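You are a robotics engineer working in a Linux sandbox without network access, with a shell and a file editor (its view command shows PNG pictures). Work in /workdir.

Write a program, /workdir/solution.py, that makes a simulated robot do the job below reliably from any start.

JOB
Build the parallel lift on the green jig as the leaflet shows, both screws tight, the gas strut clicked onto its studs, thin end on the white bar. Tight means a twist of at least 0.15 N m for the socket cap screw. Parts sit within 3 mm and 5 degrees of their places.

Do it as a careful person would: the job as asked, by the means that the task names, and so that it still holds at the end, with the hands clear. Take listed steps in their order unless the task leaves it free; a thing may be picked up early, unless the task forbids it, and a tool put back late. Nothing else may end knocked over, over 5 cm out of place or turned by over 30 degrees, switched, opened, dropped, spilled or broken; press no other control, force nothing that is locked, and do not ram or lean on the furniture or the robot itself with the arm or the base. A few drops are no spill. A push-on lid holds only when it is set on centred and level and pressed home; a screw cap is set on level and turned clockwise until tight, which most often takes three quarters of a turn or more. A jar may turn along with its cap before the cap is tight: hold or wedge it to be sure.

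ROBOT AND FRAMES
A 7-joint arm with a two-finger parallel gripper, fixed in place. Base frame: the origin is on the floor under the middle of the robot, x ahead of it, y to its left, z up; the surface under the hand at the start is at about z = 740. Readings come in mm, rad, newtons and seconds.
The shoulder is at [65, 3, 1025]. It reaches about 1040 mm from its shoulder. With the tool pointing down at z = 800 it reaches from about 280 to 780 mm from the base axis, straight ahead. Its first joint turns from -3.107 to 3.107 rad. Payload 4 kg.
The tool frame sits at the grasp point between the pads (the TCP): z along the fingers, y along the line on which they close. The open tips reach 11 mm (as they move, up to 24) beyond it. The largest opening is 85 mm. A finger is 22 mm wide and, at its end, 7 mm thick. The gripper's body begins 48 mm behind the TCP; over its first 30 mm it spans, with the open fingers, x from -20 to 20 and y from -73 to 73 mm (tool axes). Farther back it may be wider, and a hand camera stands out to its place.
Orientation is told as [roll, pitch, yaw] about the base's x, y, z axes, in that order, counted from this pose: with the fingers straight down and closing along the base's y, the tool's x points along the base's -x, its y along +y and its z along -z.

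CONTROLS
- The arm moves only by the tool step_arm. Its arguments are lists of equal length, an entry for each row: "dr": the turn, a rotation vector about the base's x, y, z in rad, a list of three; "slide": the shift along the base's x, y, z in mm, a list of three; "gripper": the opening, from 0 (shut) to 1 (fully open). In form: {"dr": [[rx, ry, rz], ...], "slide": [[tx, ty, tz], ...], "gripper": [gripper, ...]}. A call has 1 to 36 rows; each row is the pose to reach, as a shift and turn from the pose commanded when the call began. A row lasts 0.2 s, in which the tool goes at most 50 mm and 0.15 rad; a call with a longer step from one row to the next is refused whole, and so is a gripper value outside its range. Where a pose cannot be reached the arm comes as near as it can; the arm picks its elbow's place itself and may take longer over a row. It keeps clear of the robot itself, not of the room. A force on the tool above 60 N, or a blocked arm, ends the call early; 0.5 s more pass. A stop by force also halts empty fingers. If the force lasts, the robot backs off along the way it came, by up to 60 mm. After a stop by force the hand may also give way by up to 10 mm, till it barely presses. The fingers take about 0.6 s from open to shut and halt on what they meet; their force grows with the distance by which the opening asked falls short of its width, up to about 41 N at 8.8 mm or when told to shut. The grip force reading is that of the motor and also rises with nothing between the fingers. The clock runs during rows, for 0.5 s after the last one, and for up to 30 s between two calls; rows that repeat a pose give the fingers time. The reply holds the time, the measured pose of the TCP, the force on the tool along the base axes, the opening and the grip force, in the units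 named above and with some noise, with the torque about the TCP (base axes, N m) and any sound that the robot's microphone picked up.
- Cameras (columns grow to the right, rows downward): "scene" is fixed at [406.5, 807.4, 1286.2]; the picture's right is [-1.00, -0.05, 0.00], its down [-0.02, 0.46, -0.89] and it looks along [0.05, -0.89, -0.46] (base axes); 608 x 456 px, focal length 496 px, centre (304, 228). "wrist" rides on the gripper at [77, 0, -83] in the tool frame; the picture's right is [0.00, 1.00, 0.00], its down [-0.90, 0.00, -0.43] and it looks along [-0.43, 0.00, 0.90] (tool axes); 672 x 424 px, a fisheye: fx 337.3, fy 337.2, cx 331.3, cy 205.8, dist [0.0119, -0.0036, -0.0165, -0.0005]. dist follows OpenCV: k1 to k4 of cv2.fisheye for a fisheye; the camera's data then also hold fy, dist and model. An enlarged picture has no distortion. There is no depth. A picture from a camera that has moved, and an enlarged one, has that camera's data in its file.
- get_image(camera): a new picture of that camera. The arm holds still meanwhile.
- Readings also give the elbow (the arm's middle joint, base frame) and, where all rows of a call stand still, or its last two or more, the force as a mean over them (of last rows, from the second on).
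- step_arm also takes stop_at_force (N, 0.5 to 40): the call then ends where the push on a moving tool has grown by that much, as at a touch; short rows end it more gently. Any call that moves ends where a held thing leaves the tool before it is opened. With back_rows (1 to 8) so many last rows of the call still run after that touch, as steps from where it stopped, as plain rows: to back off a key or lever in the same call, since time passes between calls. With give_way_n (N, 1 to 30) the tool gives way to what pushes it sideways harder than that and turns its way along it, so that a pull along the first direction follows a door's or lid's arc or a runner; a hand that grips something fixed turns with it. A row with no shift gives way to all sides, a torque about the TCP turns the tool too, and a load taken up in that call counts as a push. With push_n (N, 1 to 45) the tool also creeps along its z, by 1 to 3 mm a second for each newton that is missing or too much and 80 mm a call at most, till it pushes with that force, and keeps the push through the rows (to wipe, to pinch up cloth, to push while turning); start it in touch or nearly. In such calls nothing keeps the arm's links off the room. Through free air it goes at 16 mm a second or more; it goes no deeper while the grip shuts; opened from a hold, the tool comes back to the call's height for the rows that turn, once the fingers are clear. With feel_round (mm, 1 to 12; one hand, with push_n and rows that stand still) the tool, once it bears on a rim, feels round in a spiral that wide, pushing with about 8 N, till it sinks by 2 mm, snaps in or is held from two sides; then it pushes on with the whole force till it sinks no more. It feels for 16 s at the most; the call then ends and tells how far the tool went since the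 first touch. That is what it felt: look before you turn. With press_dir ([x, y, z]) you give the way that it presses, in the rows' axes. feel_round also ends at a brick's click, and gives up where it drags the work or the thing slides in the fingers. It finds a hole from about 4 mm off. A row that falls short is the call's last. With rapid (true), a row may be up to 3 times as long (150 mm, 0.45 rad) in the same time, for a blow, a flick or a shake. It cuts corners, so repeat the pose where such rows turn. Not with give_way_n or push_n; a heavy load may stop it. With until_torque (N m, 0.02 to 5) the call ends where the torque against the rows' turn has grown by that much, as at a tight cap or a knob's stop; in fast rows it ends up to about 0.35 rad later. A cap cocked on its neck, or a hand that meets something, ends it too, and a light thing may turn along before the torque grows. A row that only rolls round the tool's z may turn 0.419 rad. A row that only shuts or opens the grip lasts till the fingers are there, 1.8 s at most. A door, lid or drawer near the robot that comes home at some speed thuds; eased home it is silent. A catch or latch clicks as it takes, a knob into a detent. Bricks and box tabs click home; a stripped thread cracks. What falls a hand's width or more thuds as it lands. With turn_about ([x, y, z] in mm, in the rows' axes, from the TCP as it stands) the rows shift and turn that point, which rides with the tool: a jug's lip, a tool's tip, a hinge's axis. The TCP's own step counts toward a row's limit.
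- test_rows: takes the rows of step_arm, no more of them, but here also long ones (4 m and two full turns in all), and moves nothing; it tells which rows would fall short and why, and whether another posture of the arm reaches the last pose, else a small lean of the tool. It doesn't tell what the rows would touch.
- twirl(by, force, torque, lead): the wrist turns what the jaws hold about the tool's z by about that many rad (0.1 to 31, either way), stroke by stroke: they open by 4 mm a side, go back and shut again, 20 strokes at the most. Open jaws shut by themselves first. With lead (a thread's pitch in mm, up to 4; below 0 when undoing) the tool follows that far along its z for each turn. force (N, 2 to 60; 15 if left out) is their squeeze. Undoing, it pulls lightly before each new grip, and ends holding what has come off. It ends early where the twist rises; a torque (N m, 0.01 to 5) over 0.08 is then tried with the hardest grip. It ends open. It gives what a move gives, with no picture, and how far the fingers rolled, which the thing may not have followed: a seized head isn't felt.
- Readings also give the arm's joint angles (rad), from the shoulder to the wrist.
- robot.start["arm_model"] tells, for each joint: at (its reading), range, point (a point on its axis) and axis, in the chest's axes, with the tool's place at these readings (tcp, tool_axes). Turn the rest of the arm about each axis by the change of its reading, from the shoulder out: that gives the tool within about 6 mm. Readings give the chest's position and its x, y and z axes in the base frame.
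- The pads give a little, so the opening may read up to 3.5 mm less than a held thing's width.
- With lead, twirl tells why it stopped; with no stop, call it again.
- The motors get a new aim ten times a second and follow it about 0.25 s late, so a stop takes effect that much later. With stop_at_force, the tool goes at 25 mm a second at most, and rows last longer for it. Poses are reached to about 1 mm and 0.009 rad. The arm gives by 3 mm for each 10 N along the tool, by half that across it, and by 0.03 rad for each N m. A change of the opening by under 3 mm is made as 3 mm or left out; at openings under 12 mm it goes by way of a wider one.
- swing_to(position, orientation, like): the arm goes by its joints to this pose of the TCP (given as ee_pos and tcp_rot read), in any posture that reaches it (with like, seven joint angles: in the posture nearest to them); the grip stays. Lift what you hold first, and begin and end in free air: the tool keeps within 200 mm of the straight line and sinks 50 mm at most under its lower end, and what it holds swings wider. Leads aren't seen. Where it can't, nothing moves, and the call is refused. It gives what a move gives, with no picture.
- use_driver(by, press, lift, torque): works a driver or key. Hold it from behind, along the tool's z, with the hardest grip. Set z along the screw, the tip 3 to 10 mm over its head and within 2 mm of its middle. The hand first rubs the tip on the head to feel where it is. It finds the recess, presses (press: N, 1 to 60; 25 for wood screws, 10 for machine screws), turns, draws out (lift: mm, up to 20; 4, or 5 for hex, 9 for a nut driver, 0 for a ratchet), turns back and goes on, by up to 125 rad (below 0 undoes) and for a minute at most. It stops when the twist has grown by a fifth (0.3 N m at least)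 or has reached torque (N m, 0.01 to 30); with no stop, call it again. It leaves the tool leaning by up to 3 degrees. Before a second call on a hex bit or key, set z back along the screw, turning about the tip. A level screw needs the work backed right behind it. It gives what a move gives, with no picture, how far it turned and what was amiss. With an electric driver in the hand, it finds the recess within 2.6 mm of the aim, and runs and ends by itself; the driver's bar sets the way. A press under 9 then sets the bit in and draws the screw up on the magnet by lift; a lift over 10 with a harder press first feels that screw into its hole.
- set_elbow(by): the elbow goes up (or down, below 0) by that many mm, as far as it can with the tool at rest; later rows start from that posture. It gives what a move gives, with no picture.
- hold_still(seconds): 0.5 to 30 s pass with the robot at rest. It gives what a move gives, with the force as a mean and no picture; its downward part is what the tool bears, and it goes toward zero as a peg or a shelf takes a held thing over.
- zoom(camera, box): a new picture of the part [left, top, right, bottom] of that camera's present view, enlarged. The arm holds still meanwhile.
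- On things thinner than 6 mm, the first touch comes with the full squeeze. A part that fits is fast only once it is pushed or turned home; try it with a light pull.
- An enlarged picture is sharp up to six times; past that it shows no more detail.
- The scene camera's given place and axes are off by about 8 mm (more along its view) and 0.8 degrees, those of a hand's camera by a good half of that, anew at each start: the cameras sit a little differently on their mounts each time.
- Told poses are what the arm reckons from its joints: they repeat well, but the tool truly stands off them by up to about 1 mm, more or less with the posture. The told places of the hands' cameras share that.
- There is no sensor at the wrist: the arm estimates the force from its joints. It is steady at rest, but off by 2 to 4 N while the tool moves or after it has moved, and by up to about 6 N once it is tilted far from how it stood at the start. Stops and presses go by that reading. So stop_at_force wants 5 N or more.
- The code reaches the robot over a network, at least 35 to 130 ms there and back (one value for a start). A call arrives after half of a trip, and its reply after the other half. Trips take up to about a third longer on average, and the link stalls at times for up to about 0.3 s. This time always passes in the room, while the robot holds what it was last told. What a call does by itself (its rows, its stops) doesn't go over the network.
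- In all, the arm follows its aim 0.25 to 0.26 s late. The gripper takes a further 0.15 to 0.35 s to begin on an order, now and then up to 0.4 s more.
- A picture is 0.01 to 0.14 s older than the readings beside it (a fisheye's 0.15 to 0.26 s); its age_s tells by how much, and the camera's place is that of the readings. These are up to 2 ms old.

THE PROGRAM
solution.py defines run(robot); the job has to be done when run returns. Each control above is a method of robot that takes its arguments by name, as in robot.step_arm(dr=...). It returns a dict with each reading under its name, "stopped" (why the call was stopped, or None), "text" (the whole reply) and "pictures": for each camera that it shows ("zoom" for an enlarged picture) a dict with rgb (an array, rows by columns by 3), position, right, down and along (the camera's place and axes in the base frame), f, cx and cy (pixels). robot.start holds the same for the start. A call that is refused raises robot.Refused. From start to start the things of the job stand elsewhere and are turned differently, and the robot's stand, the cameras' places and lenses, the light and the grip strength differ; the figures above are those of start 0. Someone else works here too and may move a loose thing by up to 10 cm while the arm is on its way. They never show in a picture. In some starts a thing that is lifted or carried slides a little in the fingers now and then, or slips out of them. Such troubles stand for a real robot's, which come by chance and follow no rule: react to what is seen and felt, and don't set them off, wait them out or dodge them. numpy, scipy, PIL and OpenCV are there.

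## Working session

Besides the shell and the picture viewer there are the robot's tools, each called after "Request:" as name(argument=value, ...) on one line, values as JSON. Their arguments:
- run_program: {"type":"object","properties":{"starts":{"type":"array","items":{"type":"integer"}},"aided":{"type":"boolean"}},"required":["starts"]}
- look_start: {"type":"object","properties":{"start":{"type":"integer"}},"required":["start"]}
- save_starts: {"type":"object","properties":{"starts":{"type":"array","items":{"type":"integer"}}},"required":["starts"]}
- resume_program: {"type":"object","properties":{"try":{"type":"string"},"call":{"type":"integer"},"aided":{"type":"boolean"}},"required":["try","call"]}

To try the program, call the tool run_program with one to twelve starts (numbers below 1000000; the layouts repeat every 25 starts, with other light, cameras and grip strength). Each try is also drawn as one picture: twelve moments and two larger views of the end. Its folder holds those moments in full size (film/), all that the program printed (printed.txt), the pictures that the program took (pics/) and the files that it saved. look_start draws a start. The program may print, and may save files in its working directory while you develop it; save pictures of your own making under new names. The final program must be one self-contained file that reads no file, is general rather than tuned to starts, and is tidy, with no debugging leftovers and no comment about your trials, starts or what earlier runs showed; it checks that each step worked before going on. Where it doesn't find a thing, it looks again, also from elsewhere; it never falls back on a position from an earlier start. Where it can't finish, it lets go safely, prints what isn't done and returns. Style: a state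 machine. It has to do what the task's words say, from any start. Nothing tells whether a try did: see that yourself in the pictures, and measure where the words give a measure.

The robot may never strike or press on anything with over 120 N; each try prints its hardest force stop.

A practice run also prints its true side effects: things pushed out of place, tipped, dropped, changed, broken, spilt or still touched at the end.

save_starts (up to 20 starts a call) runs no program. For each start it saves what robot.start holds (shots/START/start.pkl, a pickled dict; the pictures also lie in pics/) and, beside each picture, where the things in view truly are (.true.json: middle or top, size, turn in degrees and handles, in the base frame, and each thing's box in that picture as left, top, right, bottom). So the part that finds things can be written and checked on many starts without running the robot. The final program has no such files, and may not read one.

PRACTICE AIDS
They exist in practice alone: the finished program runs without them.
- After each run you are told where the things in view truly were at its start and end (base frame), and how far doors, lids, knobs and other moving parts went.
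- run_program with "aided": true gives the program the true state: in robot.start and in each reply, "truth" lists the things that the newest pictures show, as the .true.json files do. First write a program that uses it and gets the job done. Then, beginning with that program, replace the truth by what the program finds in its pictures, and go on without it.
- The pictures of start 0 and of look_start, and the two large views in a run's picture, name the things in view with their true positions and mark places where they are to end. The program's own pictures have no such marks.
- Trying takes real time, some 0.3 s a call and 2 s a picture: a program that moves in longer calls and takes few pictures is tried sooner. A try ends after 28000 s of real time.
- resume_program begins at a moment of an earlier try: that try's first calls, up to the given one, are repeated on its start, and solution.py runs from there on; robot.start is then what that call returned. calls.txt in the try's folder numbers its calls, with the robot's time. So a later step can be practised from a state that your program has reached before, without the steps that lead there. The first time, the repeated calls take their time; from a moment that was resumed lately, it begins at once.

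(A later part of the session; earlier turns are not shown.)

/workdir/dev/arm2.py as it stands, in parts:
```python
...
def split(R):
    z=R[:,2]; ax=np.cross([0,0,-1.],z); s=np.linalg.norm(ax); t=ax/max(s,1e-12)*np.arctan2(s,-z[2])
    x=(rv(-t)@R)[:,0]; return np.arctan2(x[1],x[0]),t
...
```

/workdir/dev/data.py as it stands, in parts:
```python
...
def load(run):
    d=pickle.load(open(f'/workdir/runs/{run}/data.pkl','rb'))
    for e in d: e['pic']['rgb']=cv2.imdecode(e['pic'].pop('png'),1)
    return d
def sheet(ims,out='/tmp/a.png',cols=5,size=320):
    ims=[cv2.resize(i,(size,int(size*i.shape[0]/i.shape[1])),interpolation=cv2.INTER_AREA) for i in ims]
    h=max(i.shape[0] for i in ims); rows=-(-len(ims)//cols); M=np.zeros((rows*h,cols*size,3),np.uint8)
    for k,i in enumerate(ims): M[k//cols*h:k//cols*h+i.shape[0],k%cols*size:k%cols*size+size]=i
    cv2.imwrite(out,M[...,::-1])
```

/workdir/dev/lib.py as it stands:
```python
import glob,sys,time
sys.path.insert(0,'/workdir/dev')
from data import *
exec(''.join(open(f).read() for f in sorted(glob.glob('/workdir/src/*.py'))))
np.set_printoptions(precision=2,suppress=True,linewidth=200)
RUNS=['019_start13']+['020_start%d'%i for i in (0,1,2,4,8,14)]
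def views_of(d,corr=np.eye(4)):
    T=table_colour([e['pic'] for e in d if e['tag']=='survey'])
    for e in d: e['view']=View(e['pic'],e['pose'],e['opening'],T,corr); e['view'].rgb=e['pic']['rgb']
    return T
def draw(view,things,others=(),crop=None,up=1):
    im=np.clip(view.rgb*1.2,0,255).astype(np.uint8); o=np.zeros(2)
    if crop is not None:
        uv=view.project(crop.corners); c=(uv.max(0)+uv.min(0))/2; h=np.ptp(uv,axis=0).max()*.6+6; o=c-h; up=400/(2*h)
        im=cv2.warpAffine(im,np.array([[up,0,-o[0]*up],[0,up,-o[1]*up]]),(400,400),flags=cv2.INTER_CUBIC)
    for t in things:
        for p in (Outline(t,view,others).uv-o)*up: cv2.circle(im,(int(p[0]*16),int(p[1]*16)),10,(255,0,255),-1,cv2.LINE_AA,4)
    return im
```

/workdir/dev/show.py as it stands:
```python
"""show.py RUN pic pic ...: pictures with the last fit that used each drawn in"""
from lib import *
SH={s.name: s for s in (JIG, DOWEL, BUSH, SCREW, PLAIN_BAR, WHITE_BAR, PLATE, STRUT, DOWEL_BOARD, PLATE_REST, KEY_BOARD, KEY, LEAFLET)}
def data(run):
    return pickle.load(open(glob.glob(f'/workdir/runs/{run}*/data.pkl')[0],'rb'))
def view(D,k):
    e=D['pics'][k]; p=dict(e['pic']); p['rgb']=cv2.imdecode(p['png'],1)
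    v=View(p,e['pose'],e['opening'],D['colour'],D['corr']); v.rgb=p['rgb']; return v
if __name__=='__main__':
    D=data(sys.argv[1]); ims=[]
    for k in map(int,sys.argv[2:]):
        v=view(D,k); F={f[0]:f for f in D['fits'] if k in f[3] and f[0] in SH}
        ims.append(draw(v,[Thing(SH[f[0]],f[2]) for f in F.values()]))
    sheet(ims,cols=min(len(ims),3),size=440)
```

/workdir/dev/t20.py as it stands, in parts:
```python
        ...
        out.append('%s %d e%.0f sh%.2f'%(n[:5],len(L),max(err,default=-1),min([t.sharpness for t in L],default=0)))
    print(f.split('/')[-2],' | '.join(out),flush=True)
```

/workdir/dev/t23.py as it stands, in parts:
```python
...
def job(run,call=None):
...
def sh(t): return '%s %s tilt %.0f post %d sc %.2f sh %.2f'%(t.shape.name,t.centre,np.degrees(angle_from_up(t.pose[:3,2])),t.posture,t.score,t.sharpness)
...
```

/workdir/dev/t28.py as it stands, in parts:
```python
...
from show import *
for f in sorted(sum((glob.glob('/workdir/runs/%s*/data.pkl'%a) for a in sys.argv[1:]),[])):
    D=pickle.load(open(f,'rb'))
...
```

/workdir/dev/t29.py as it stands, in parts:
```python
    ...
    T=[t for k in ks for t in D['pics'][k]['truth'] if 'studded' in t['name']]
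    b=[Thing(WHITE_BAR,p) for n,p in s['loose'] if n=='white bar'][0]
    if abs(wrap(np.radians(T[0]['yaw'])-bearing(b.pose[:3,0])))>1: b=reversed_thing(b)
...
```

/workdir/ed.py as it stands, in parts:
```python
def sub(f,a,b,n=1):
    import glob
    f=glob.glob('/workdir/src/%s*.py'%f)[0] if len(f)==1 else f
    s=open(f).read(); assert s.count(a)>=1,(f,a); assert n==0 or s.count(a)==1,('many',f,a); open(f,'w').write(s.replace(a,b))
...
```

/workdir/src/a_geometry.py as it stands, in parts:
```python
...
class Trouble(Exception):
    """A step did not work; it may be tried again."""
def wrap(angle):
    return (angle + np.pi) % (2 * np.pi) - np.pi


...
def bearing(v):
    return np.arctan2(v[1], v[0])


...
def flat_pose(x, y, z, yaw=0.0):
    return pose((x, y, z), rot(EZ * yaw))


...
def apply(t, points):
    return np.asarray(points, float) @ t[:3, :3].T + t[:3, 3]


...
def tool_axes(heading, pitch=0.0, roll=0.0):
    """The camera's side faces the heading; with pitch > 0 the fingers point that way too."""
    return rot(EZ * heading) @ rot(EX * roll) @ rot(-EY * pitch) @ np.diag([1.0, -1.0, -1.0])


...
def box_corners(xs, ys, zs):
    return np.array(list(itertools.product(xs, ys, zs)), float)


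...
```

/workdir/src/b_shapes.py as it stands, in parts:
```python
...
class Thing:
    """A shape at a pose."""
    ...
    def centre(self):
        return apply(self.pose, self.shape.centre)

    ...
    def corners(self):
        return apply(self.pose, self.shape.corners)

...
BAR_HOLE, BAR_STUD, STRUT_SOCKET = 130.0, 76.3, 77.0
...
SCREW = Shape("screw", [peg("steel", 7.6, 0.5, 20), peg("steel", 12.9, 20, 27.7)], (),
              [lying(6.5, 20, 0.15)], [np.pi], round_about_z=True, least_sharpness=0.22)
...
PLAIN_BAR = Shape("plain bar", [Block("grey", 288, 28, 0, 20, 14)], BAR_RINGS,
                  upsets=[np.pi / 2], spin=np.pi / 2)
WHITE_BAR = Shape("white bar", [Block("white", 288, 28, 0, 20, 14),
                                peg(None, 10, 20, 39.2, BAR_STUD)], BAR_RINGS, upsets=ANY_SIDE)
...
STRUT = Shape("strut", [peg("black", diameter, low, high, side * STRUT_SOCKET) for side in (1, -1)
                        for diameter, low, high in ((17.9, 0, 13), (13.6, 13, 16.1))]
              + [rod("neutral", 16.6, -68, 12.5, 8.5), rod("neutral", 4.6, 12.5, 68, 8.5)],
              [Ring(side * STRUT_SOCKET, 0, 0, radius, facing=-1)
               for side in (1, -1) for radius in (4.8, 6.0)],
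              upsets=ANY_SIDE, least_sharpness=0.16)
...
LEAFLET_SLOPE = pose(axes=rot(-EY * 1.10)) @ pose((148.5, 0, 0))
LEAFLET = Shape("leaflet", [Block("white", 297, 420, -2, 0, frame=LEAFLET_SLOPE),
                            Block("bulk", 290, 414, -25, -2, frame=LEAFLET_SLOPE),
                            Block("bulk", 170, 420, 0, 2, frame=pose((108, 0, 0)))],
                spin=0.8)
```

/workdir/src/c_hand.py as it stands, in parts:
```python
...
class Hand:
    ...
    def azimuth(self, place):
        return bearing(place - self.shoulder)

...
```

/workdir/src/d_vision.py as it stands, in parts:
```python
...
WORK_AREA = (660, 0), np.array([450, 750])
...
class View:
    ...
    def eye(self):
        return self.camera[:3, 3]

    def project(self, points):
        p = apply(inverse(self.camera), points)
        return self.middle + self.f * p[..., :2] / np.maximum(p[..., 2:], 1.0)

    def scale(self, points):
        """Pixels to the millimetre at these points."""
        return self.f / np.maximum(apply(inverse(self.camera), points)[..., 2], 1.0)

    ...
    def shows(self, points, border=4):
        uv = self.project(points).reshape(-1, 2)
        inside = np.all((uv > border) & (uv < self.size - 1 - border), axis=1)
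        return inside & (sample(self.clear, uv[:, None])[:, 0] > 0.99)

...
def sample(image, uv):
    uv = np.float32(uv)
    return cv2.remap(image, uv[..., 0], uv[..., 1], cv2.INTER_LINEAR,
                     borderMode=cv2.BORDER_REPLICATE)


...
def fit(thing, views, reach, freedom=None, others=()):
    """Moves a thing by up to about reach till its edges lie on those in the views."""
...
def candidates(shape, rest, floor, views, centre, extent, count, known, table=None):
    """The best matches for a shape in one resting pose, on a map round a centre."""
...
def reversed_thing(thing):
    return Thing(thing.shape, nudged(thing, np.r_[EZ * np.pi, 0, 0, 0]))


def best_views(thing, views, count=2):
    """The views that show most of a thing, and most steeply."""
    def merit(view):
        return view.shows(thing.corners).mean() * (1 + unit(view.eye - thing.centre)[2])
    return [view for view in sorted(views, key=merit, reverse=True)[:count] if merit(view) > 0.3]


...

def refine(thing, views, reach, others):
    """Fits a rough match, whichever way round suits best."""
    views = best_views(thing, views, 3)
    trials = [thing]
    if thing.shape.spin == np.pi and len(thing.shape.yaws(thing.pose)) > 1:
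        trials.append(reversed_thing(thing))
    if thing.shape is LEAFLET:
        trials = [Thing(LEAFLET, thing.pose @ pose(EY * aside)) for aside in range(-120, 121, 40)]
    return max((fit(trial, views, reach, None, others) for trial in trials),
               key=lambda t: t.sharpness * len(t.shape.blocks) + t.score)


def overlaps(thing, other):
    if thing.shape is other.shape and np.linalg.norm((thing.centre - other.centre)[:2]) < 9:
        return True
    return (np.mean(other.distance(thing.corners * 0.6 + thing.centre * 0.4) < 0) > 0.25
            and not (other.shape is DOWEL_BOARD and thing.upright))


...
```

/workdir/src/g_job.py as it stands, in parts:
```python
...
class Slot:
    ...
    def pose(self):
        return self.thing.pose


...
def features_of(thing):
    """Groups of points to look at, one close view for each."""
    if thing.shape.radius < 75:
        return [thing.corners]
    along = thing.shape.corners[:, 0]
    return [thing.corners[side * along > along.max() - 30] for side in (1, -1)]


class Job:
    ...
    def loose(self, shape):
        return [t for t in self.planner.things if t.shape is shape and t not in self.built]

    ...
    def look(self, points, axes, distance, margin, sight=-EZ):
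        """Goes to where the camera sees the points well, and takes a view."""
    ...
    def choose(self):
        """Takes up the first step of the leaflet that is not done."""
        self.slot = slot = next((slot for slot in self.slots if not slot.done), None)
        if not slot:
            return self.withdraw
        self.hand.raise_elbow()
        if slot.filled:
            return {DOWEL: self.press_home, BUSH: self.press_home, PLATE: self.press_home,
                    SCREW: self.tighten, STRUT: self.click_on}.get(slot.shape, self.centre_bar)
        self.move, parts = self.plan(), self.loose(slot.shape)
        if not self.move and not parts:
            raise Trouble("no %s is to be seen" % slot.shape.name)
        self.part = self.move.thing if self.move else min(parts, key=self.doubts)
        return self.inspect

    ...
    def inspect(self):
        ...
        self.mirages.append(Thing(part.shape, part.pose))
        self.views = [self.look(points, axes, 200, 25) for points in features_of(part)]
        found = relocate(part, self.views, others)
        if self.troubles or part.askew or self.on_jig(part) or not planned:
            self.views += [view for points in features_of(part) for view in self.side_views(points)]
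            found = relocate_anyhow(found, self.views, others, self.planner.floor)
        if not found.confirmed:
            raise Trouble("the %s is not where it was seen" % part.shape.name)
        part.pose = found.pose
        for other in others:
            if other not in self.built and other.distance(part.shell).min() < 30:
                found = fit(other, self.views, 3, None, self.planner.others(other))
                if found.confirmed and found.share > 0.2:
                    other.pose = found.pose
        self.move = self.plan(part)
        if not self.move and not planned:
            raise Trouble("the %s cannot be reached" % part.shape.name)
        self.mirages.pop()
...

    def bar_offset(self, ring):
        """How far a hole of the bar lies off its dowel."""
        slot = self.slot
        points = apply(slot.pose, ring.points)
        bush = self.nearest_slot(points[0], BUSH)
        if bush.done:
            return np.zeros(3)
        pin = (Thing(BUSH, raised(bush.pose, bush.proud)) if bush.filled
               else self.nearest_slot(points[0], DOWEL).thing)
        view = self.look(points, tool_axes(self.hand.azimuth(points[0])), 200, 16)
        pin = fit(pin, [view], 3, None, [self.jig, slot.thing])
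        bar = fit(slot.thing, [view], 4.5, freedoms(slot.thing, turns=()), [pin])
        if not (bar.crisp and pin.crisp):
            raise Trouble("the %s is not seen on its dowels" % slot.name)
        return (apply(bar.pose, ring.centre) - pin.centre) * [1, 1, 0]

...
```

View /tmp/a.png

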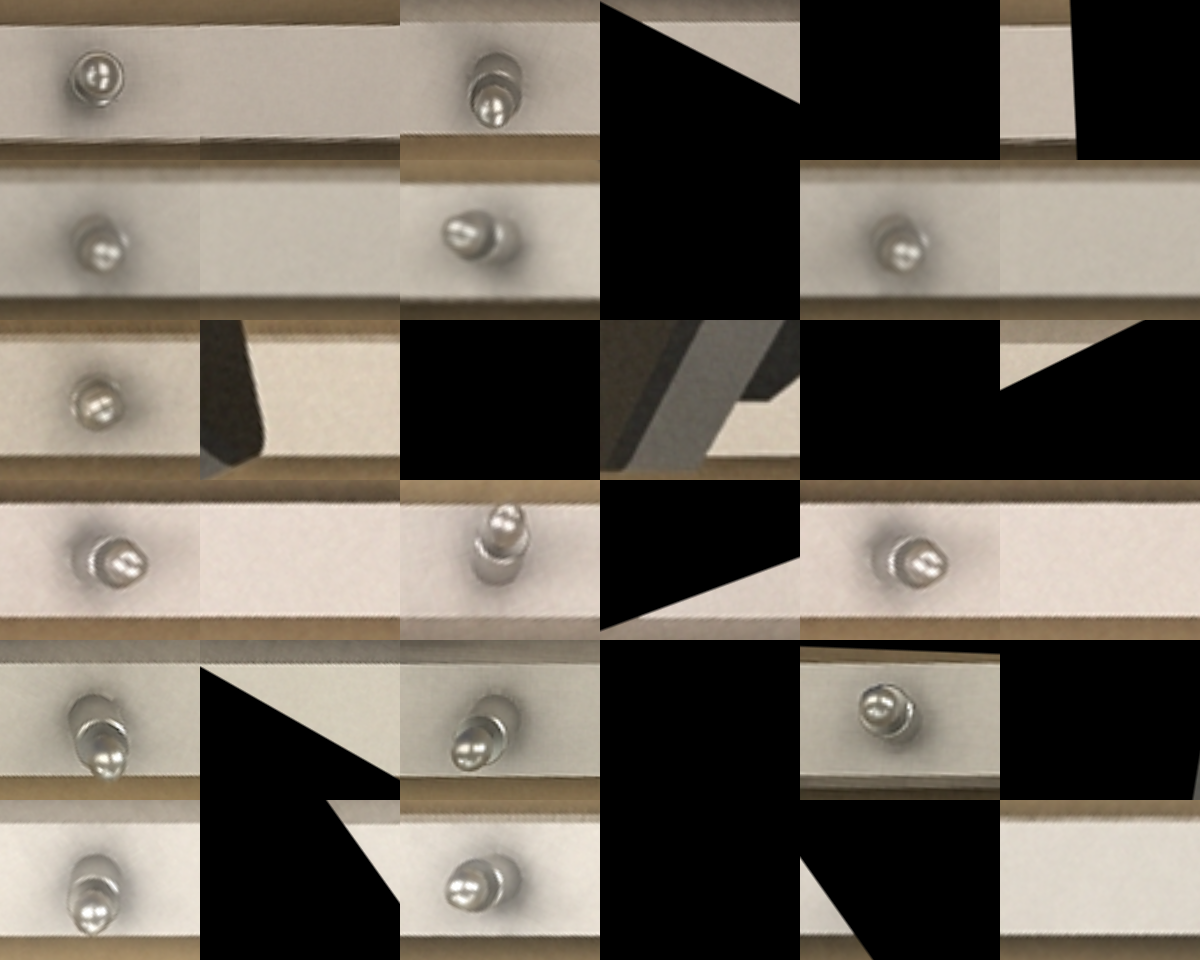

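```bash
cd /workdir/dev; cat > t30.py <<'EOF'
from show import *
def uneven(b,side,v):
    spot=apply(b.pose,box_corners(side*BAR_STUD+np.arange(-9,10),np.arange(-9,10),[20]))
    return sample(v.features,v.project(spot)[:,None])[:,0,0].std() if v.shows(spot).all() else np.nan
for f in sorted(sum((glob.glob('/workdir/runs/%s*/data.pkl'%a) for a in sys.argv[1:]),[])):
    D=pickle.load(open(f,'rb'))
    if not D['snaps']: continue
    s=D['snaps'][min(D['snaps'])]
    ks=[k for k,e in enumerate(D['pics'][:10]) if e['call']<=D['pics'][0]['call']+19]
    V=[view(D,k) for k in ks]
    T=[t for k in ks for t in D['pics'][k]['truth'] if 'studded' in t['name']]
    b=[Thing(WHITE_BAR,p) for n,p in s['loose'] if n=='white bar'][0]
    if abs(wrap(np.radians(T[0]['yaw'])-bearing(b.pose[:3,0])))>1: b=reversed_thing(b)
    o=[[round(float(u),3) for u in (uneven(b,side,v) for v in V) if u==u] for side in (1,-1)]
    st=[Thing(STRUT,p) for n,p in s['loose'] if n=='strut'][0]; vs=best_views(st,V,3)
    r=[fit(t,vs,8) for t in (st,reversed_thing(st))]
    J=[l.split() for l in open(f.replace('data.pkl','log.txt')) if 'fit r25.0' in l][:2]
    print(f.split('/')[-2],o,'strut',' '.join('%.2f/%.2f'%(t.sharpness,t.score) for t in r),'jig',[l[l.index('sh')+1] for l in J],flush=True)
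EOF
python t30.py 028 030 033 034 035 037
```

```text
028_start1 [[0.149], [0.007, 0.006]] strut 0.50/0.75 0.36/0.45 jig ['0.54', '0.45']
028_start2 [[0.168, 0.182], [0.005]] strut 0.48/0.73 0.36/0.42 jig ['0.58', '0.49']
028_start3 [[0.136, 0.168], [0.004]] strut 0.47/0.75 0.35/0.45 jig ['0.54', '0.45']
028_start4 [[0.16], [0.008]] strut 0.50/0.72 0.36/0.45 jig ['0.58', '0.49']
028_start5 [[0.16, 0.154], [0.006]] strut 0.51/0.76 0.35/0.45 jig ['0.55', '0.46']
028_start8 [[0.149], [0.005]] strut 0.48/0.75 0.36/0.44 jig ['0.53', '0.45']
030_start10 [[0.149, 0.151], [0.005]] strut 0.41/0.63 0.29/0.36 jig ['0.54', '0.45']
030_start11 [[0.138], []] strut 0.48/0.71 0.34/0.44 jig ['0.56', '0.47']
030_start12 [[0.146], [0.004]] strut 0.47/0.75 0.37/0.48 jig ['0.57', '0.48']
030_start6 [[0.129], [0.005]] strut 0.51/0.77 0.36/0.46 jig ['0.55', '0.46']
030_start7 [[0.16], [0.005, 0.004]] strut 0.53/0.78 0.41/0.54 jig ['0.57', '0.48']
030_start9 [[0.132], [0.005, 0.004]] strut 0.49/0.80 0.36/0.48 jig ['0.56', '0.46']
033_start13 [[0.164, 0.152], [0.003]] strut 0.46/0.75 0.33/0.47 jig ['0.56', '0.46']
033_start14 [[0.145], [0.007]] strut 0.50/0.72 0.36/0.42 jig ['0.58', '0.49']
033_start15 [[0.147, 0.143], [0.005]] strut 0.49/0.72 0.33/0.42 jig ['0.58', '0.48']
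033_start16 [[0.176, 0.175, 0.171], [0.005]] strut 0.51/0.71 0.36/0.43 jig ['0.58', '0.49']
033_start17 [[0.16], [0.008]] strut 0.47/0.77 0.36/0.48 jig ['0.54', '0.45']
033_start18 [[0.139], []] strut 0.53/0.80 0.38/0.48 jig ['0.56', '0.47']
034_start1 [[0.151], [0.006, 0.006]] strut 0.50/0.75 0.36/0.45 jig ['0.54', '0.45']
034_start10 [[0.153, 0.155], [0.005]] strut 0.40/0.61 0.29/0.35 jig ['0.54', '0.45']
034_start14 [[0.144], [0.007]] strut 0.50/0.73 0.36/0.42 jig ['0.58', '0.49']
034_start19 [[0.134], [0.004]] strut 0.45/0.68 0.31/0.38 jig ['0.54', '0.45']
034_start5 [[0.161, 0.147], [0.006]] strut 0.51/0.76 0.35/0.44 jig ['0.55', '0.46']
034_start9 [[0.131], [0.004, 0.004]] strut 0.50/0.80 0.36/0.48 jig ['0.56', '0.46']
035_start26 [[0.137], [0.003, 0.003]] strut 0.50/0.74 0.37/0.47 jig ['0.55', '0.45']
035_start28 [[0.152, 0.161], [0.005]] strut 0.45/0.71 0.35/0.45 jig ['0.55', '0.46']
035_start31 [[0.129], []] strut 0.51/0.80 0.35/0.47 jig ['0.56', '0.47']
035_start33 [[0.156], [0.003]] strut 0.50/0.74 0.36/0.44 jig ['0.56', '0.47']
035_start37 [[0.17, 0.17], [0.006]] strut 0.47/0.75 0.36/0.47 jig ['0.55', '0.46']
035_start41 [[0.171, 0.173, 0.204], [0.005]] strut 0.48/0.72 0.35/0.43 jig ['0.56', '0.46']
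037_start25 [[0.127, 0.163], [0.004, 0.004, 0.005]] strut 0.42/0.60 0.32/0.37 jig ['0.57', '0.47']
037_start34 [[0.133], [0.004, 0.003]] strut 0.47/0.78 0.34/0.45 jig ['0.54', '0.44']
037_start35 [[0.173, 0.157], [0.003]] strut 0.41/0.62 0.29/0.32 jig ['0.54', '0.45']
037_start38 [[0.166, 0.152], [0.004]] strut 0.47/0.71 0.35/0.45 jig ['0.57', '0.47']
037_start39 [[0.151], [0.003]] strut 0.47/0.72 0.35/0.40 jig ['0.57', '0.47']
037_start44 [[0.156], [0.008]] strut 0.46/0.68 0.33/0.39 jig ['0.56', '0.47']
```

```bash
cd /workdir; cp -r src /tmp/src_ctx7_a; cat ed.py; python - <<'EOF'
from ed import *
sub('d','''def refine(thing, views, reach, others):
    """Fits a rough match, whichever way round suits best."""
    views = best_views(thing, views, 3)
    trials = [thing]
''','''def stud_spot(at):
    """Points on the top of the white bar, at a pose, round the foot of its stud."""
    return apply(at, box_corners(BAR_STUD + np.arange(-9, 10), np.arange(-9, 10), [20]))


def stud_votes(at, views):
    """How many more views show that spot uneven, as the stud makes it, than plain."""
    spot = stud_spot(at)
    return sum(np.sign(sample(view.features, view.project(spot)[:, None])[..., 0].std() - 0.05)
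               for view in views if view.shows(spot).all())


def match_stud(thing, views):
    """Turns the white bar end for end if the views show its stud at the other end."""
    if thing.shape is WHITE_BAR and thing.upright:
        thing.pose = max(thing.pose, thing.pose @ flat_pose(0, 0, 0, np.pi),
                         key=lambda at: stud_votes(at, views))
    return thing


def refine(thing, views, reach, others):
    """Fits a rough match, whichever way round suits best."""
    views = best_views(thing, views, 3)
    trials = [thing]
''')
sub('d','''    return max((fit(trial, views, reach, None, others) for trial in trials),
               key=lambda t: t.sharpness * len(t.shape.blocks) + t.score)
''','''    return match_stud(max((fit(trial, views, reach, None, others) for trial in trials),
                          key=lambda t: t.sharpness * len(t.shape.blocks) + t.score), views)
''')
sub('g','''    along = thing.shape.corners[:, 0]
    return [thing.corners[side * along > along.max() - 30] for side in (1, -1)]
''','''    along = thing.shape.corners[:, 0]
    inner = BAR_STUD - 10 if thing.shape is WHITE_BAR else along.max() - 30
    return [thing.corners[side * along > inner] for side in (1, -1)]
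''')
sub('g','''        part.pose = found.pose
        for other in others:''','''        part.pose = match_stud(found, self.views).pose
        for other in others:''')
sub('g','''                    SCREW: self.tighten, STRUT: self.click_on}.get(slot.shape, self.centre_bar)
''','''                    PLAIN_BAR: self.centre_bar, WHITE_BAR: self.check_stud,
                    SCREW: self.tighten, STRUT: self.click_on}[slot.shape]
''')
sub('g','''    def bar_offset(self, ring):''','''    def check_stud(self):
        """Sees that the white bar's stud is at the right end; if not, the bar is set in anew."""
        slot, things = self.slot, self.planner.things
        spot = stud_spot(slot.pose)
        view = self.look(spot, tool_axes(self.hand.azimuth(spot[0])), 200, 25)
        votes = stud_votes(slot.pose, [view])
        if not votes:
            raise Trouble("the place of the white bar's stud is hidden")
        if votes > 0:
            return self.centre_bar
        things[things.index(slot.thing)], slot.filled = reversed_thing(slot.thing), False
        return self.choose

    def bar_offset(self, ring):''')
EOF
cd dev; sed -i "s/    print(f.split('\/')\[-2\],' | '.join(out),flush=True)/    for n in ('white bar','strut'):\n        out.append('dyaw %.0f'%max([abs(np.degrees(wrap(bearing(t.pose[:3,0])-np.radians(x['yaw'])))) for t in j.loose(SH[n]) for x in T if WORD[n] in x['name']],default=-1))\n&/" t20.py; tail -5 t20.py; (python t20.py 028 030 > /tmp/o1.txt 2>&1 &  python t20.py 033 037 035_start41 034_start19 > /tmp/o2.txt 2>&1; wait); cat /tmp/o1.txt /tmp/o2.txt
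```

```text
def sub(f,a,b,n=1):
    import glob
    f=glob.glob('/workdir/src/%s*.py'%f)[0] if len(f)==1 else f
    s=open(f).read(); assert s.count(a)>=1,(f,a); assert n==0 or s.count(a)==1,('many',f,a); open(f,'w').write(s.replace(a,b))
def between(f,a,b,new):
    import glob
    f=glob.glob('/workdir/src/%s*.py'%f)[0] if len(f)==1 else f
    s=open(f).read(); i=s.index(a); k=s.index(b,i+1) if b else len(s); open(f,'w').write(s[:i]+new+s[k:])
        L=j.loose(SH[n]); err=[min(np.linalg.norm(t.centre-x['centre']) for x in T if w in x['name']) for t in L]
        out.append('%s %d e%.0f sh%.2f'%(n[:5],len(L),max(err,default=-1),min([t.sharpness for t in L],default=0)))
    for n in ('white bar','strut'):
        out.append('dyaw %.0f'%max([abs(np.degrees(wrap(bearing(t.pose[:3,0])-np.radians(x['yaw'])))) for t in j.loose(SH[n]) for x in T if WORD[n] in x['name']],default=-1))
    print(f.split('/')[-2],' | '.join(out),flush=True)
028_start1 dowel 4 e1 sh0.48 | bush 4 e1 sh0.59 | screw 2 e1 sh0.43 | plate 2 e1 sh0.62 | strut 1 e1 sh0.50 | plain 1 e1 sh0.60 | white 1 e1 sh0.59 | dyaw 0 | dyaw 0
028_start2 dowel 4 e1 sh0.53 | bush 4 e1 sh0.63 | screw 2 e1 sh0.44 | plate 2 e1 sh0.67 | strut 1 e1 sh0.48 | plain 1 e1 sh0.65 | white 1 e0 sh0.57 | dyaw 0 | dyaw 1
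028_start3 dowel 4 e1 sh0.46 | bush 4 e1 sh0.56 | screw 2 e1 sh0.43 | plate 2 e2 sh0.67 | strut 1 e2 sh0.47 | plain 1 e1 sh0.58 | white 1 e1 sh0.46 | dyaw 0 | dyaw 0
028_start4 dowel 4 e2 sh0.50 | bush 4 e2 sh0.50 | screw 2 e1 sh0.42 | plate 2 e1 sh0.66 | strut 1 e1 sh0.50 | plain 1 e1 sh0.64 | white 1 e2 sh0.62 | dyaw 0 | dyaw 1
028_start5 dowel 4 e1 sh0.50 | bush 4 e1 sh0.57 | screw 2 e1 sh0.46 | plate 2 e1 sh0.62 | strut 1 e1 sh0.51 | plain 1 e1 sh0.64 | white 1 e1 sh0.51 | dyaw 0 | dyaw 1
028_start8 dowel 4 e1 sh0.48 | bush 4 e1 sh0.57 | screw 2 e1 sh0.48 | plate 2 e1 sh0.66 | strut 1 e1 sh0.48 | plain 1 e1 sh0.59 | white 1 e1 sh0.52 | dyaw 0 | dyaw 0
030_start10 dowel 4 e2 sh0.51 | bush 4 e2 sh0.53 | screw 2 e1 sh0.43 | plate 2 e1 sh0.64 | strut 1 e2 sh0.41 | plain 1 e2 sh0.55 | white 1 e2 sh0.50 | dyaw 0 | dyaw 0
030_start11 dowel 4 e1 sh0.55 | bush 4 e1 sh0.60 | screw 2 e1 sh0.44 | plate 2 e1 sh0.62 | strut 1 e1 sh0.48 | plain 1 e0 sh0.63 | white 1 e1 sh0.58 | dyaw 0 | dyaw 0
030_start12 dowel 4 e1 sh0.56 | bush 4 e1 sh0.59 | screw 2 e1 sh0.41 | plate 2 e1 sh0.64 | strut 1 e1 sh0.47 | plain 1 e1 sh0.64 | white 1 e1 sh0.51 | dyaw 0 | dyaw 0
030_start6 dowel 4 e1 sh0.47 | bush 4 e1 sh0.59 | screw 2 e2 sh0.37 | plate 2 e1 sh0.63 | strut 1 e2 sh0.51 | plain 1 e1 sh0.63 | white 1 e1 sh0.50 | dyaw 0 | dyaw 0
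030_start7 dowel 4 e1 sh0.53 | bush 4 e1 sh0.60 | screw 2 e1 sh0.41 | plate 2 e2 sh0.63 | strut 1 e1 sh0.53 | plain 1 e1 sh0.63 | white 1 e1 sh0.53 | dyaw 0 | dyaw 0
030_start9 dowel 4 e1 sh0.54 | bush 4 e1 sh0.60 | screw 2 e0 sh0.36 | plate 2 e1 sh0.62 | strut 1 e2 sh0.49 | plain 1 e1 sh0.63 | white 1 e1 sh0.57 | dyaw 0 | dyaw 0
033_start13 dowel 4 e1 sh0.48 | bush 4 e1 sh0.57 | screw 2 e1 sh0.41 | plate 2 e1 sh0.61 | strut 1 e1 sh0.46 | plain 1 e1 sh0.57 | white 1 e1 sh0.54 | dyaw 0 | dyaw 0
033_start14 dowel 4 e2 sh0.55 | bush 4 e4 sh0.53 | screw 2 e2 sh0.45 | plate 2 e2 sh0.69 | strut 1 e2 sh0.50 | plain 1 e1 sh0.61 | white 1 e1 sh0.58 | dyaw 0 | dyaw 0
033_start15 dowel 4 e2 sh0.53 | bush 4 e2 sh0.62 | screw 2 e1 sh0.37 | plate 2 e1 sh0.63 | strut 1 e2 sh0.49 | plain 1 e1 sh0.62 | white 1 e1 sh0.55 | dyaw 0 | dyaw 0
033_start16 dowel 4 e1 sh0.52 | bush 4 e2 sh0.62 | screw 2 e2 sh0.45 | plate 2 e2 sh0.65 | strut 1 e2 sh0.51 | plain 1 e1 sh0.68 | white 1 e2 sh0.53 | dyaw 0 | dyaw 1
033_start17 dowel 4 e1 sh0.48 | bush 4 e1 sh0.56 | screw 2 e1 sh0.42 | plate 2 e1 sh0.55 | strut 1 e1 sh0.47 | plain 1 e0 sh0.58 | white 1 e1 sh0.47 | dyaw 0 | dyaw 0
033_start18 dowel 4 e1 sh0.51 | bush 4 e1 sh0.58 | screw 2 e1 sh0.46 | plate 2 e1 sh0.65 | strut 1 e1 sh0.53 | plain 1 e1 sh0.60 | white 1 e1 sh0.55 | dyaw 0 | dyaw 0
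034_start19 dowel 4 e1 sh0.49 | bush 4 e1 sh0.60 | screw 2 e1 sh0.43 | plate 2 e1 sh0.68 | strut 1 e1 sh0.45 | plain 1 e1 sh0.63 | white 1 e1 sh0.56 | dyaw 0 | dyaw 0
035_start41 dowel 4 e1 sh0.48 | bush 4 e1 sh0.59 | screw 2 e2 sh0.40 | plate 2 e1 sh0.62 | strut 1 e2 sh0.48 | plain 1 e1 sh0.65 | white 1 e2 sh0.61 | dyaw 0 | dyaw 0
037_start25 dowel 4 e1 sh0.55 | bush 4 e2 sh0.57 | screw 2 e1 sh0.41 | plate 2 e2 sh0.65 | strut 1 e2 sh0.42 | plain 1 e1 sh0.63 | white 1 e1 sh0.50 | dyaw 0 | dyaw 1
037_start34 dowel 4 e1 sh0.54 | bush 4 e1 sh0.56 | screw 2 e2 sh0.39 | plate 2 e1 sh0.58 | strut 1 e1 sh0.47 | plain 1 e1 sh0.61 | white 1 e2 sh0.54 | dyaw 0 | dyaw 0
037_start35 dowel 4 e2 sh0.51 | bush 4 e1 sh0.59 | screw 2 e2 sh0.45 | plate 2 e1 sh0.66 | strut 1 e2 sh0.41 | plain 1 e1 sh0.57 | white 1 e1 sh0.51 | dyaw 0 | dyaw 0
037_start38 dowel 4 e1 sh0.48 | bush 4 e2 sh0.58 | screw 2 e1 sh0.42 | plate 2 e1 sh0.63 | strut 1 e1 sh0.47 | plain 1 e1 sh0.58 | white 1 e1 sh0.54 | dyaw 0 | dyaw 0
037_start39 dowel 4 e2 sh0.49 | bush 4 e4 sh0.53 | screw 2 e2 sh0.43 | plate 2 e2 sh0.70 | strut 1 e2 sh0.47 | plain 1 e1 sh0.62 | white 1 e2 sh0.61 | dyaw 0 | dyaw 0
037_start44 dowel 4 e1 sh0.53 | bush 4 e2 sh0.56 | screw 2 e2 sh0.44 | plate 2 e1 sh0.68 | strut 1 e2 sh0.46 | plain 1 e1 sh0.63 | white 1 e1 sh0.59 | dyaw 0 | dyaw 0
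```

```bash
cd /workdir/dev; cat > t31.py <<'EOF'
from show import *
ims=[]
for run in sys.argv[1:]:
    D=data(run); s=D['snaps'][min(D['snaps'])]
    V=[view(D,k) for k in range(11)]
    L=[p for n,p in s['loose'] if n=='leaflet'][0]@LEAFLET_SLOPE
    y,x=np.meshgrid(np.arange(210,-210,-1.0),np.arange(148,-148,-1.0))
    P=apply(L,np.stack([x,y,0*x],-1))
    acc=np.zeros(x.shape+(3,),np.uint8); best=np.zeros(x.shape)
    for v in V:
        ok=v.shows(P.reshape(-1,3)[::1][:30000]).mean()
        uv=np.float32(v.project(P)); im=cv2.remap(v.rgb,uv[...,0],uv[...,1],cv2.INTER_LINEAR)
        w=v.scale(P)*(im.sum(2)>0)*(sample(v.clear,uv)>.9); m=w>best; acc[m]=im[m]; best[m]=w[m]
    ims.append(acc)
cv2.imwrite('/tmp/a.png',np.vstack([np.hstack(ims[k:k+3]) for k in range(0,len(ims),3)])[...,::-1])
EOF
python t31.py 028_start1 028_start2 028_start3 030_start10 030_start11 033_start15 033_start17 037_start38 037_start44
```

```text
Traceback (most recent call last):
  File "/workdir/dev/t31.py", line 6, in <module>
    L=[p for n,p in s['loose'] if n=='leaflet'][0]@LEAFLET_SLOPE
      ~~~~~~~~~~~~~~~~~~~~~~~~~~~~~~~~~~~~~~~~~^^^
IndexError: list index out of range
```

View /tmp/a.png

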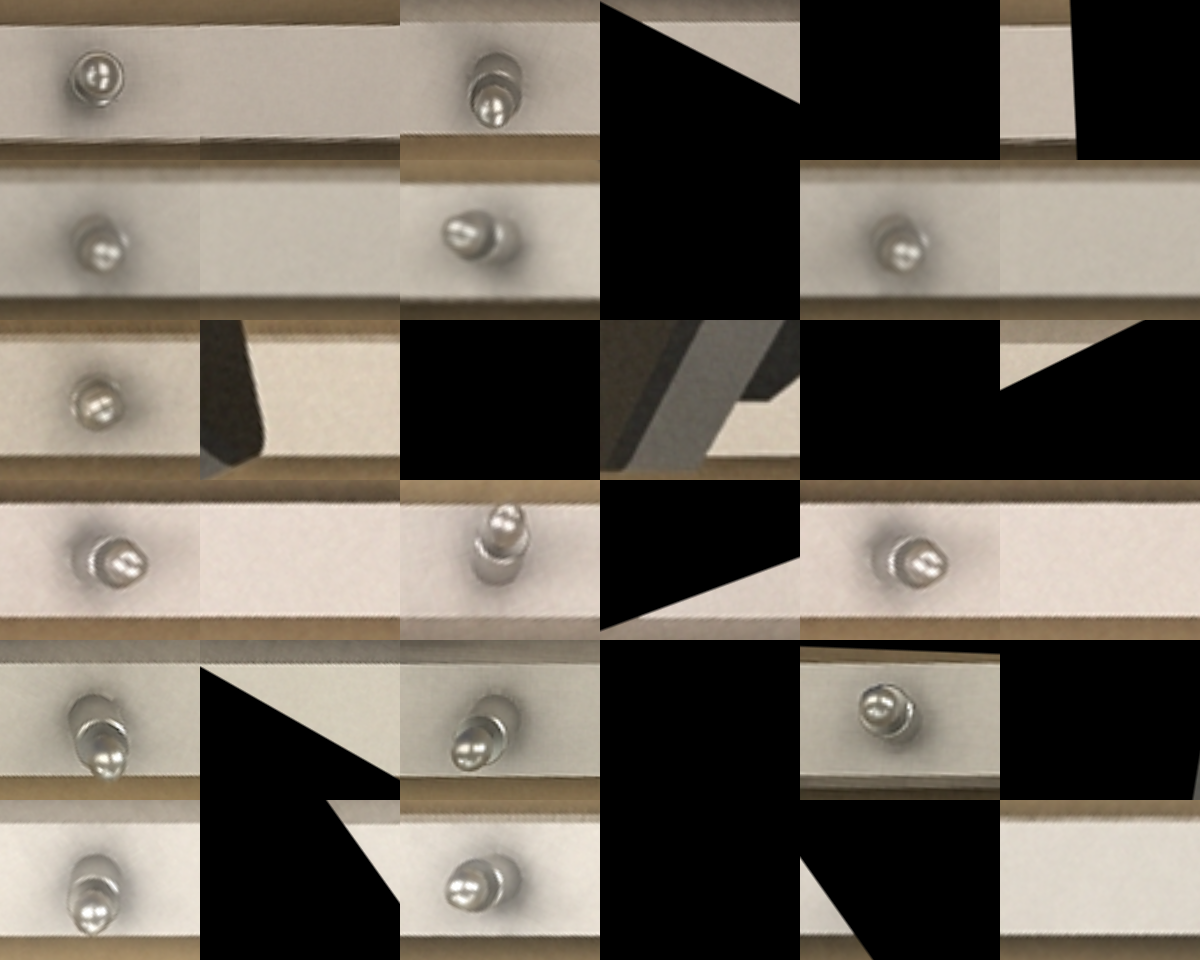

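```bash
cd /workdir/dev; cat > t32.py <<'EOF'
from show import *
import json
for f in sorted(sum((glob.glob('/workdir/runs/%s*/data.pkl'%a) for a in sys.argv[1:]),[])):
    D=pickle.load(open(f,'rb'))
    if not D['snaps']: continue
    s=D['snaps'][min(D['snaps'])]; names=[n for n,p in s['loose']]
    T={t['name']:t for e in D['pics'][:11][::-1] for t in e['truth']}
    out=[]
    for n,w in (('leaflet','leaflet'),('key','key'),('dowel board','x'),('plate rest','x'),('key board','x')):
        L=[Thing(SH[n],p) for m,p in s['loose'] if m==n]
        tr=[t for k,t in T.items() if w in k and 'board' not in k]
        out.append('%s %s %s'%(n,L[0].centre.round()[:2] if L else 'MISSING',np.round(tr[0]['centre'][:2]) if tr else ''))
    print(f.split('/')[-2],' | '.join(out))
print(list(T))
EOF
python t32.py 028 030 033 034_start19 037
```

```text
028_start1 leaflet [948. -13.] [946. -12.] | key [ 536. -484.] [ 535. -485.] | dowel board [544. 231.] [ 535. -485.] | plate rest [ 672. -400.] [ 535. -485.] | key board [ 536. -435.] [ 535. -485.]
028_start2 leaflet [ 896. -207.] [ 894. -207.] | key [ 435. -579.] [ 436. -576.] | dowel board [548. 198.] [ 436. -576.] | plate rest [ 571. -438.] [ 436. -576.] | key board [ 435. -527.] [ 436. -576.]
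028_start3 leaflet [942. -23.] [941. -22.] | key [ 486. -431.] [ 485. -435.] | dowel board [543. 284.] [ 485. -435.] | plate rest [ 629. -352.] [ 485. -435.] | key board [ 485. -384.] [ 485. -435.]
028_start4 leaflet [955. -78.] [954. -77.] | key [ 489. -458.] [ 488. -459.] | dowel board [504. 284.] [ 488. -459.] | plate rest [ 603. -369.] [ 488. -459.] | key board [ 487. -410.] [ 488. -459.]
028_start5 leaflet [869. -33.] [868. -33.] | key [ 419. -480.] [ 419. -479.] | dowel board [449. 288.] [ 419. -479.] | plate rest [ 620. -419.] [ 419. -479.] | key board [ 425. -429.] [ 419. -479.]
028_start8 leaflet [968. -98.] [966. -98.] | key [ 531. -508.] [ 530. -509.] | dowel board [562. 274.] [ 530. -509.] | plate rest [ 681. -380.] [ 530. -509.] | key board [ 527. -459.] [ 530. -509.]
030_start10 leaflet [876. -86.] [874. -85.] | key [ 415. -423.] [ 415. -423.] | dowel board [480. 340.] [ 415. -423.] | plate rest [ 576. -351.] [ 415. -423.] | key board [ 420. -374.] [ 415. -423.]
030_start11 leaflet [ 865. -293.] [ 864. -296.] | key [ 431. -678.] [ 431. -681.] | dowel board [476.  42.] [ 431. -681.] | plate rest [ 570. -640.] [ 431. -681.] | key board [ 423. -631.] [ 431. -681.]
030_start12 leaflet [ 944. -175.] [ 943. -174.] | key [ 479. -512.] [ 477. -513.] | dowel board [530. 185.] [ 477. -513.] | plate rest [ 607. -439.] [ 477. -513.] | key board [ 477. -463.] [ 477. -513.]
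030_start6 leaflet [ 939. -176.] [ 937. -176.] | key [ 483. -546.] [ 482. -545.] | dowel board [535. 214.] [ 482. -545.] | plate rest [ 635. -489.] [ 482. -545.] | key board [ 481. -496.] [ 482. -545.]
030_start7 leaflet [ 925. -242.] [ 923. -244.] | key [ 485. -686.] [ 486. -691.] | dowel board [534. 123.] [ 486. -691.] | plate rest [ 667. -566.] [ 486. -691.] | key board [ 500. -641.] [ 486. -691.]
030_start9 leaflet [835.   6.] [834.   5.] | key [ 422. -414.] [ 423. -415.] | dowel board [466. 345.] [ 423. -415.] | plate rest [ 572. -319.] [ 423. -415.] | key board [ 422. -365.] [ 423. -415.]
033_start13 leaflet [775. 104.] [775. 104.] | key [ 330. -275.] [ 331. -275.] | dowel board [343. 443.] [ 331. -275.] | plate rest [ 448. -201.] [ 331. -275.] | key board [ 331. -224.] [ 331. -275.]
033_start14 leaflet [940.  24.] [938.  25.] | key [ 529. -418.] [ 538. -419.] | dowel board [533. 304.] [ 538. -419.] | plate rest [ 659. -337.] [ 538. -419.] | key board [ 539. -370.] [ 538. -419.]
033_start15 leaflet [878. -50.] [877. -51.] | key [ 428. -419.] [ 428. -419.] | dowel board [479. 368.] [ 428. -419.] | plate rest [ 576. -299.] [ 428. -419.] | key board [ 434. -369.] [ 428. -419.]
033_start16 leaflet [933. -45.] [932. -43.] | key [ 467. -565.] [ 467. -563.] | dowel board [531. 218.] [ 467. -563.] | plate rest [ 624. -451.] [ 467. -563.] | key board [ 472. -515.] [ 467. -563.]
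033_start17 leaflet [843.  15.] [843.  14.] | key [ 386. -437.] [ 387. -439.] | dowel board [415. 294.] [ 387. -439.] | plate rest [ 501. -375.] [ 387. -439.] | key board [ 387. -388.] [ 387. -439.]
033_start18 leaflet [973. -63.] [971. -62.] | key [ 520. -490.] [ 519. -490.] | dowel board [560. 274.] [ 519. -490.] | plate rest [ 676. -400.] [ 519. -490.] | key board [ 515. -441.] [ 519. -490.]
034_start19 leaflet [928. -79.] [927. -78.] | key [ 485. -419.] [ 485. -418.] | dowel board [515. 345.] [ 485. -418.] | plate rest [ 606. -286.] [ 485. -418.] | key board [ 485. -369.] [ 485. -418.]
037_start25 leaflet [ 889. -278.] [ 886. -278.] | key [ 429. -599.] [ 429. -601.] | dowel board [462. 129.] [ 429. -601.] | plate rest [ 609. -509.] [ 429. -601.] | key board [ 438. -553.] [ 429. -601.]
037_start34 leaflet [835.   5.] [834.   5.] | key [ 424. -417.] [ 423. -415.] | dowel board [466. 344.] [ 423. -415.] | plate rest [ 571. -320.] [ 423. -415.] | key board [ 422. -366.] [ 423. -415.]
037_start35 leaflet [876. -85.] [874. -85.] | key [ 417. -423.] [ 415. -423.] | dowel board [479. 341.] [ 415. -423.] | plate rest [ 577. -350.] [ 415. -423.] | key board [ 420. -373.] [ 415. -423.]
037_start38 leaflet MISSING [775. 104.] | key [ 332. -273.] [ 331. -275.] | dowel board [343. 443.] [ 331. -275.] | plate rest [ 448. -201.] [ 331. -275.] | key board [ 331. -224.] [ 331. -275.]
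037_start39 leaflet [940.  25.] [938.  25.] | key [ 547. -418.] [ 538. -419.] | dowel board [531. 303.] [ 538. -419.] | plate rest [ 659. -337.] [ 538. -419.] | key board [ 539. -370.] [ 538. -419.]
037_start44 leaflet [929. -80.] [927. -78.] | key [ 486. -420.] [ 485. -418.] | dowel board [516. 344.] [ 485. -418.] | plate rest [ 608. -287.] [ 485. -418.] | key board [ 487. -370.] [ 485. -418.]
['ground pivot dowel', 'flanged bush', 'plain lift bar', 'studded lift bar', 'lift side plate', 'socket cap screw', 'short gas strut', 'lift leaflet', 't-handle hex key', 'pin and bush board', 'side plate rest']
```

```bash
cd /workdir/dev; cat > t33.py <<'EOF'
from t23 import *
for run in sys.argv[1:]:
    D=data(run); j,_=job(run,min(D['snaps']))
    V=[view(D,k) for k in range(10) if D['pics'][k]['call']<=D['pics'][0]['call']+19]
    known=[j.jig]+j.loose(WHITE_BAR)
    rough=candidates(LEAFLET,np.eye(4),j.planner.floor,V,*WORK_AREA,4,known,j.planner.table)
    print(run,'table',j.planner.table.min(0),j.planner.table.max(0),'colour',D['colour'])
    for t in rough:
        r=refine(t,V,4+LEAFLET.radius/14,known); print('  ',sh(t),'->',sh(r),'yaw %.0f'%np.degrees(bearing(r.pose[:3,0])),'share %.2f'%r.share,[o.shape.name for o in known if overlaps(r,o)])
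    if run==sys.argv[1]: sheet([draw(v,j.loose(LEAFLET)) for v in V],cols=5,size=260)
EOF
python t33.py 037_start38 033_start13 037_start34 028_start8
```

```text
037_start38 table [ 252. -600.] [1020.  800.] colour [5.03 0.42 0.07]
   leaflet [1042.     18.    868.09] tilt 0 post 0 sc 0.35 sh 0.00 -> leaflet [1045.53 -116.64  868.09] tilt 0 post 0 sc 0.01 sh 0.20 yaw -12 share 0.39 []
   leaflet [1034.    -22.    868.09] tilt 0 post 0 sc 0.35 sh 0.00 -> leaflet [1088.24   79.48  868.09] tilt 0 post 0 sc 0.01 sh 0.19 yaw -12 share 0.43 []
   leaflet [1022.    -74.    868.09] tilt 0 post 0 sc 0.34 sh 0.00 -> leaflet [1077.38   29.53  868.09] tilt 0 post 0 sc 0.01 sh 0.15 yaw -12 share 0.51 []
   leaflet [562.   490.   868.09] tilt 0 post 0 sc 0.28 sh 0.00 -> leaflet [557.41 451.35 868.09] tilt 0 post 0 sc 0.30 sh 0.20 yaw 0 share 0.49 []
033_start13 table [ 252. -600.] [996. 800.] colour [4.84 0.52 0.06]
   leaflet [1026.    -30.    868.02] tilt 0 post 0 sc 0.37 sh 0.00 -> leaflet [1081.08   74.74  868.02] tilt 0 post 0 sc 0.02 sh 0.19 yaw -12 share 0.43 []
   leaflet [774.   102.   868.02] tilt 0 post 0 sc 0.29 sh 0.00 -> leaflet [774.91 103.91 868.02] tilt 0 post 0 sc 0.77 sh 0.32 yaw -13 share 0.58 []
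   leaflet [562.   486.   868.02] tilt 0 post 0 sc 0.28 sh 0.00 -> leaflet [559.67 504.45 868.02] tilt 0 post 0 sc 0.23 sh 0.12 yaw -1 share 0.39 []
   leaflet [562.   374.   868.02] tilt 0 post 0 sc 0.26 sh 0.00 -> leaflet [557.98 410.29 868.02] tilt 0 post 0 sc 0.41 sh 0.23 yaw -0 share 0.42 []
037_start34 table [ 348. -696.] [1096.  696.] colour [4.96 0.48 0.08]
   leaflet [834.     6.   868.23] tilt 0 post 0 sc 0.35 sh 0.00 -> leaflet [834.54   4.89 868.23] tilt 0 post 0 sc 0.66 sh 0.37 yaw -3 share 0.62 []
   leaflet [886.     6.   868.23] tilt 0 post 0 sc 0.29 sh 0.00 -> leaflet [882.27  -2.81 868.23] tilt 0 post 0 sc 0.23 sh 0.14 yaw -0 share 0.47 []
   leaflet [746.   454.   868.23] tilt 0 post 0 sc 0.29 sh 0.00 -> leaflet [749.81 321.42 868.23] tilt 0 post 0 sc 0.42 sh 0.27 yaw 3 share 0.57 []
   leaflet [838.    94.   868.23] tilt 0 post 0 sc 0.29 sh 0.00 -> leaflet [834.37   5.29 868.23] tilt 0 post 0 sc 0.69 sh 0.39 yaw -3 share 0.63 []
028_start8 table [ 448. -796.] [1196.  596.] colour [5.07 0.47 0.07]
   leaflet [970.   -94.   867.95] tilt 0 post 0 sc 0.42 sh 0.00 -> leaflet [968.1  -98.14 867.95] tilt 0 post 0 sc 0.94 sh 0.66 yaw -2 share 0.42 []
   leaflet [970.   -18.   867.95] tilt 0 post 0 sc 0.35 sh 0.00 -> leaflet [968.09 -98.15 867.95] tilt 0 post 0 sc 0.94 sh 0.66 yaw -2 share 0.42 []
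   leaflet [974.    30.   867.95] tilt 0 post 0 sc 0.32 sh 0.00 -> leaflet [967.97 -98.19 867.95] tilt 0 post 0 sc 0.91 sh 0.63 yaw -2 share 0.42 []
   leaflet [782.   326.   867.95] tilt 0 post 0 sc 0.31 sh 0.00 -> leaflet [774.55 373.75 867.95] tilt 0 post 0 sc 0.30 sh 0.19 yaw 6 share 0.55 []
```

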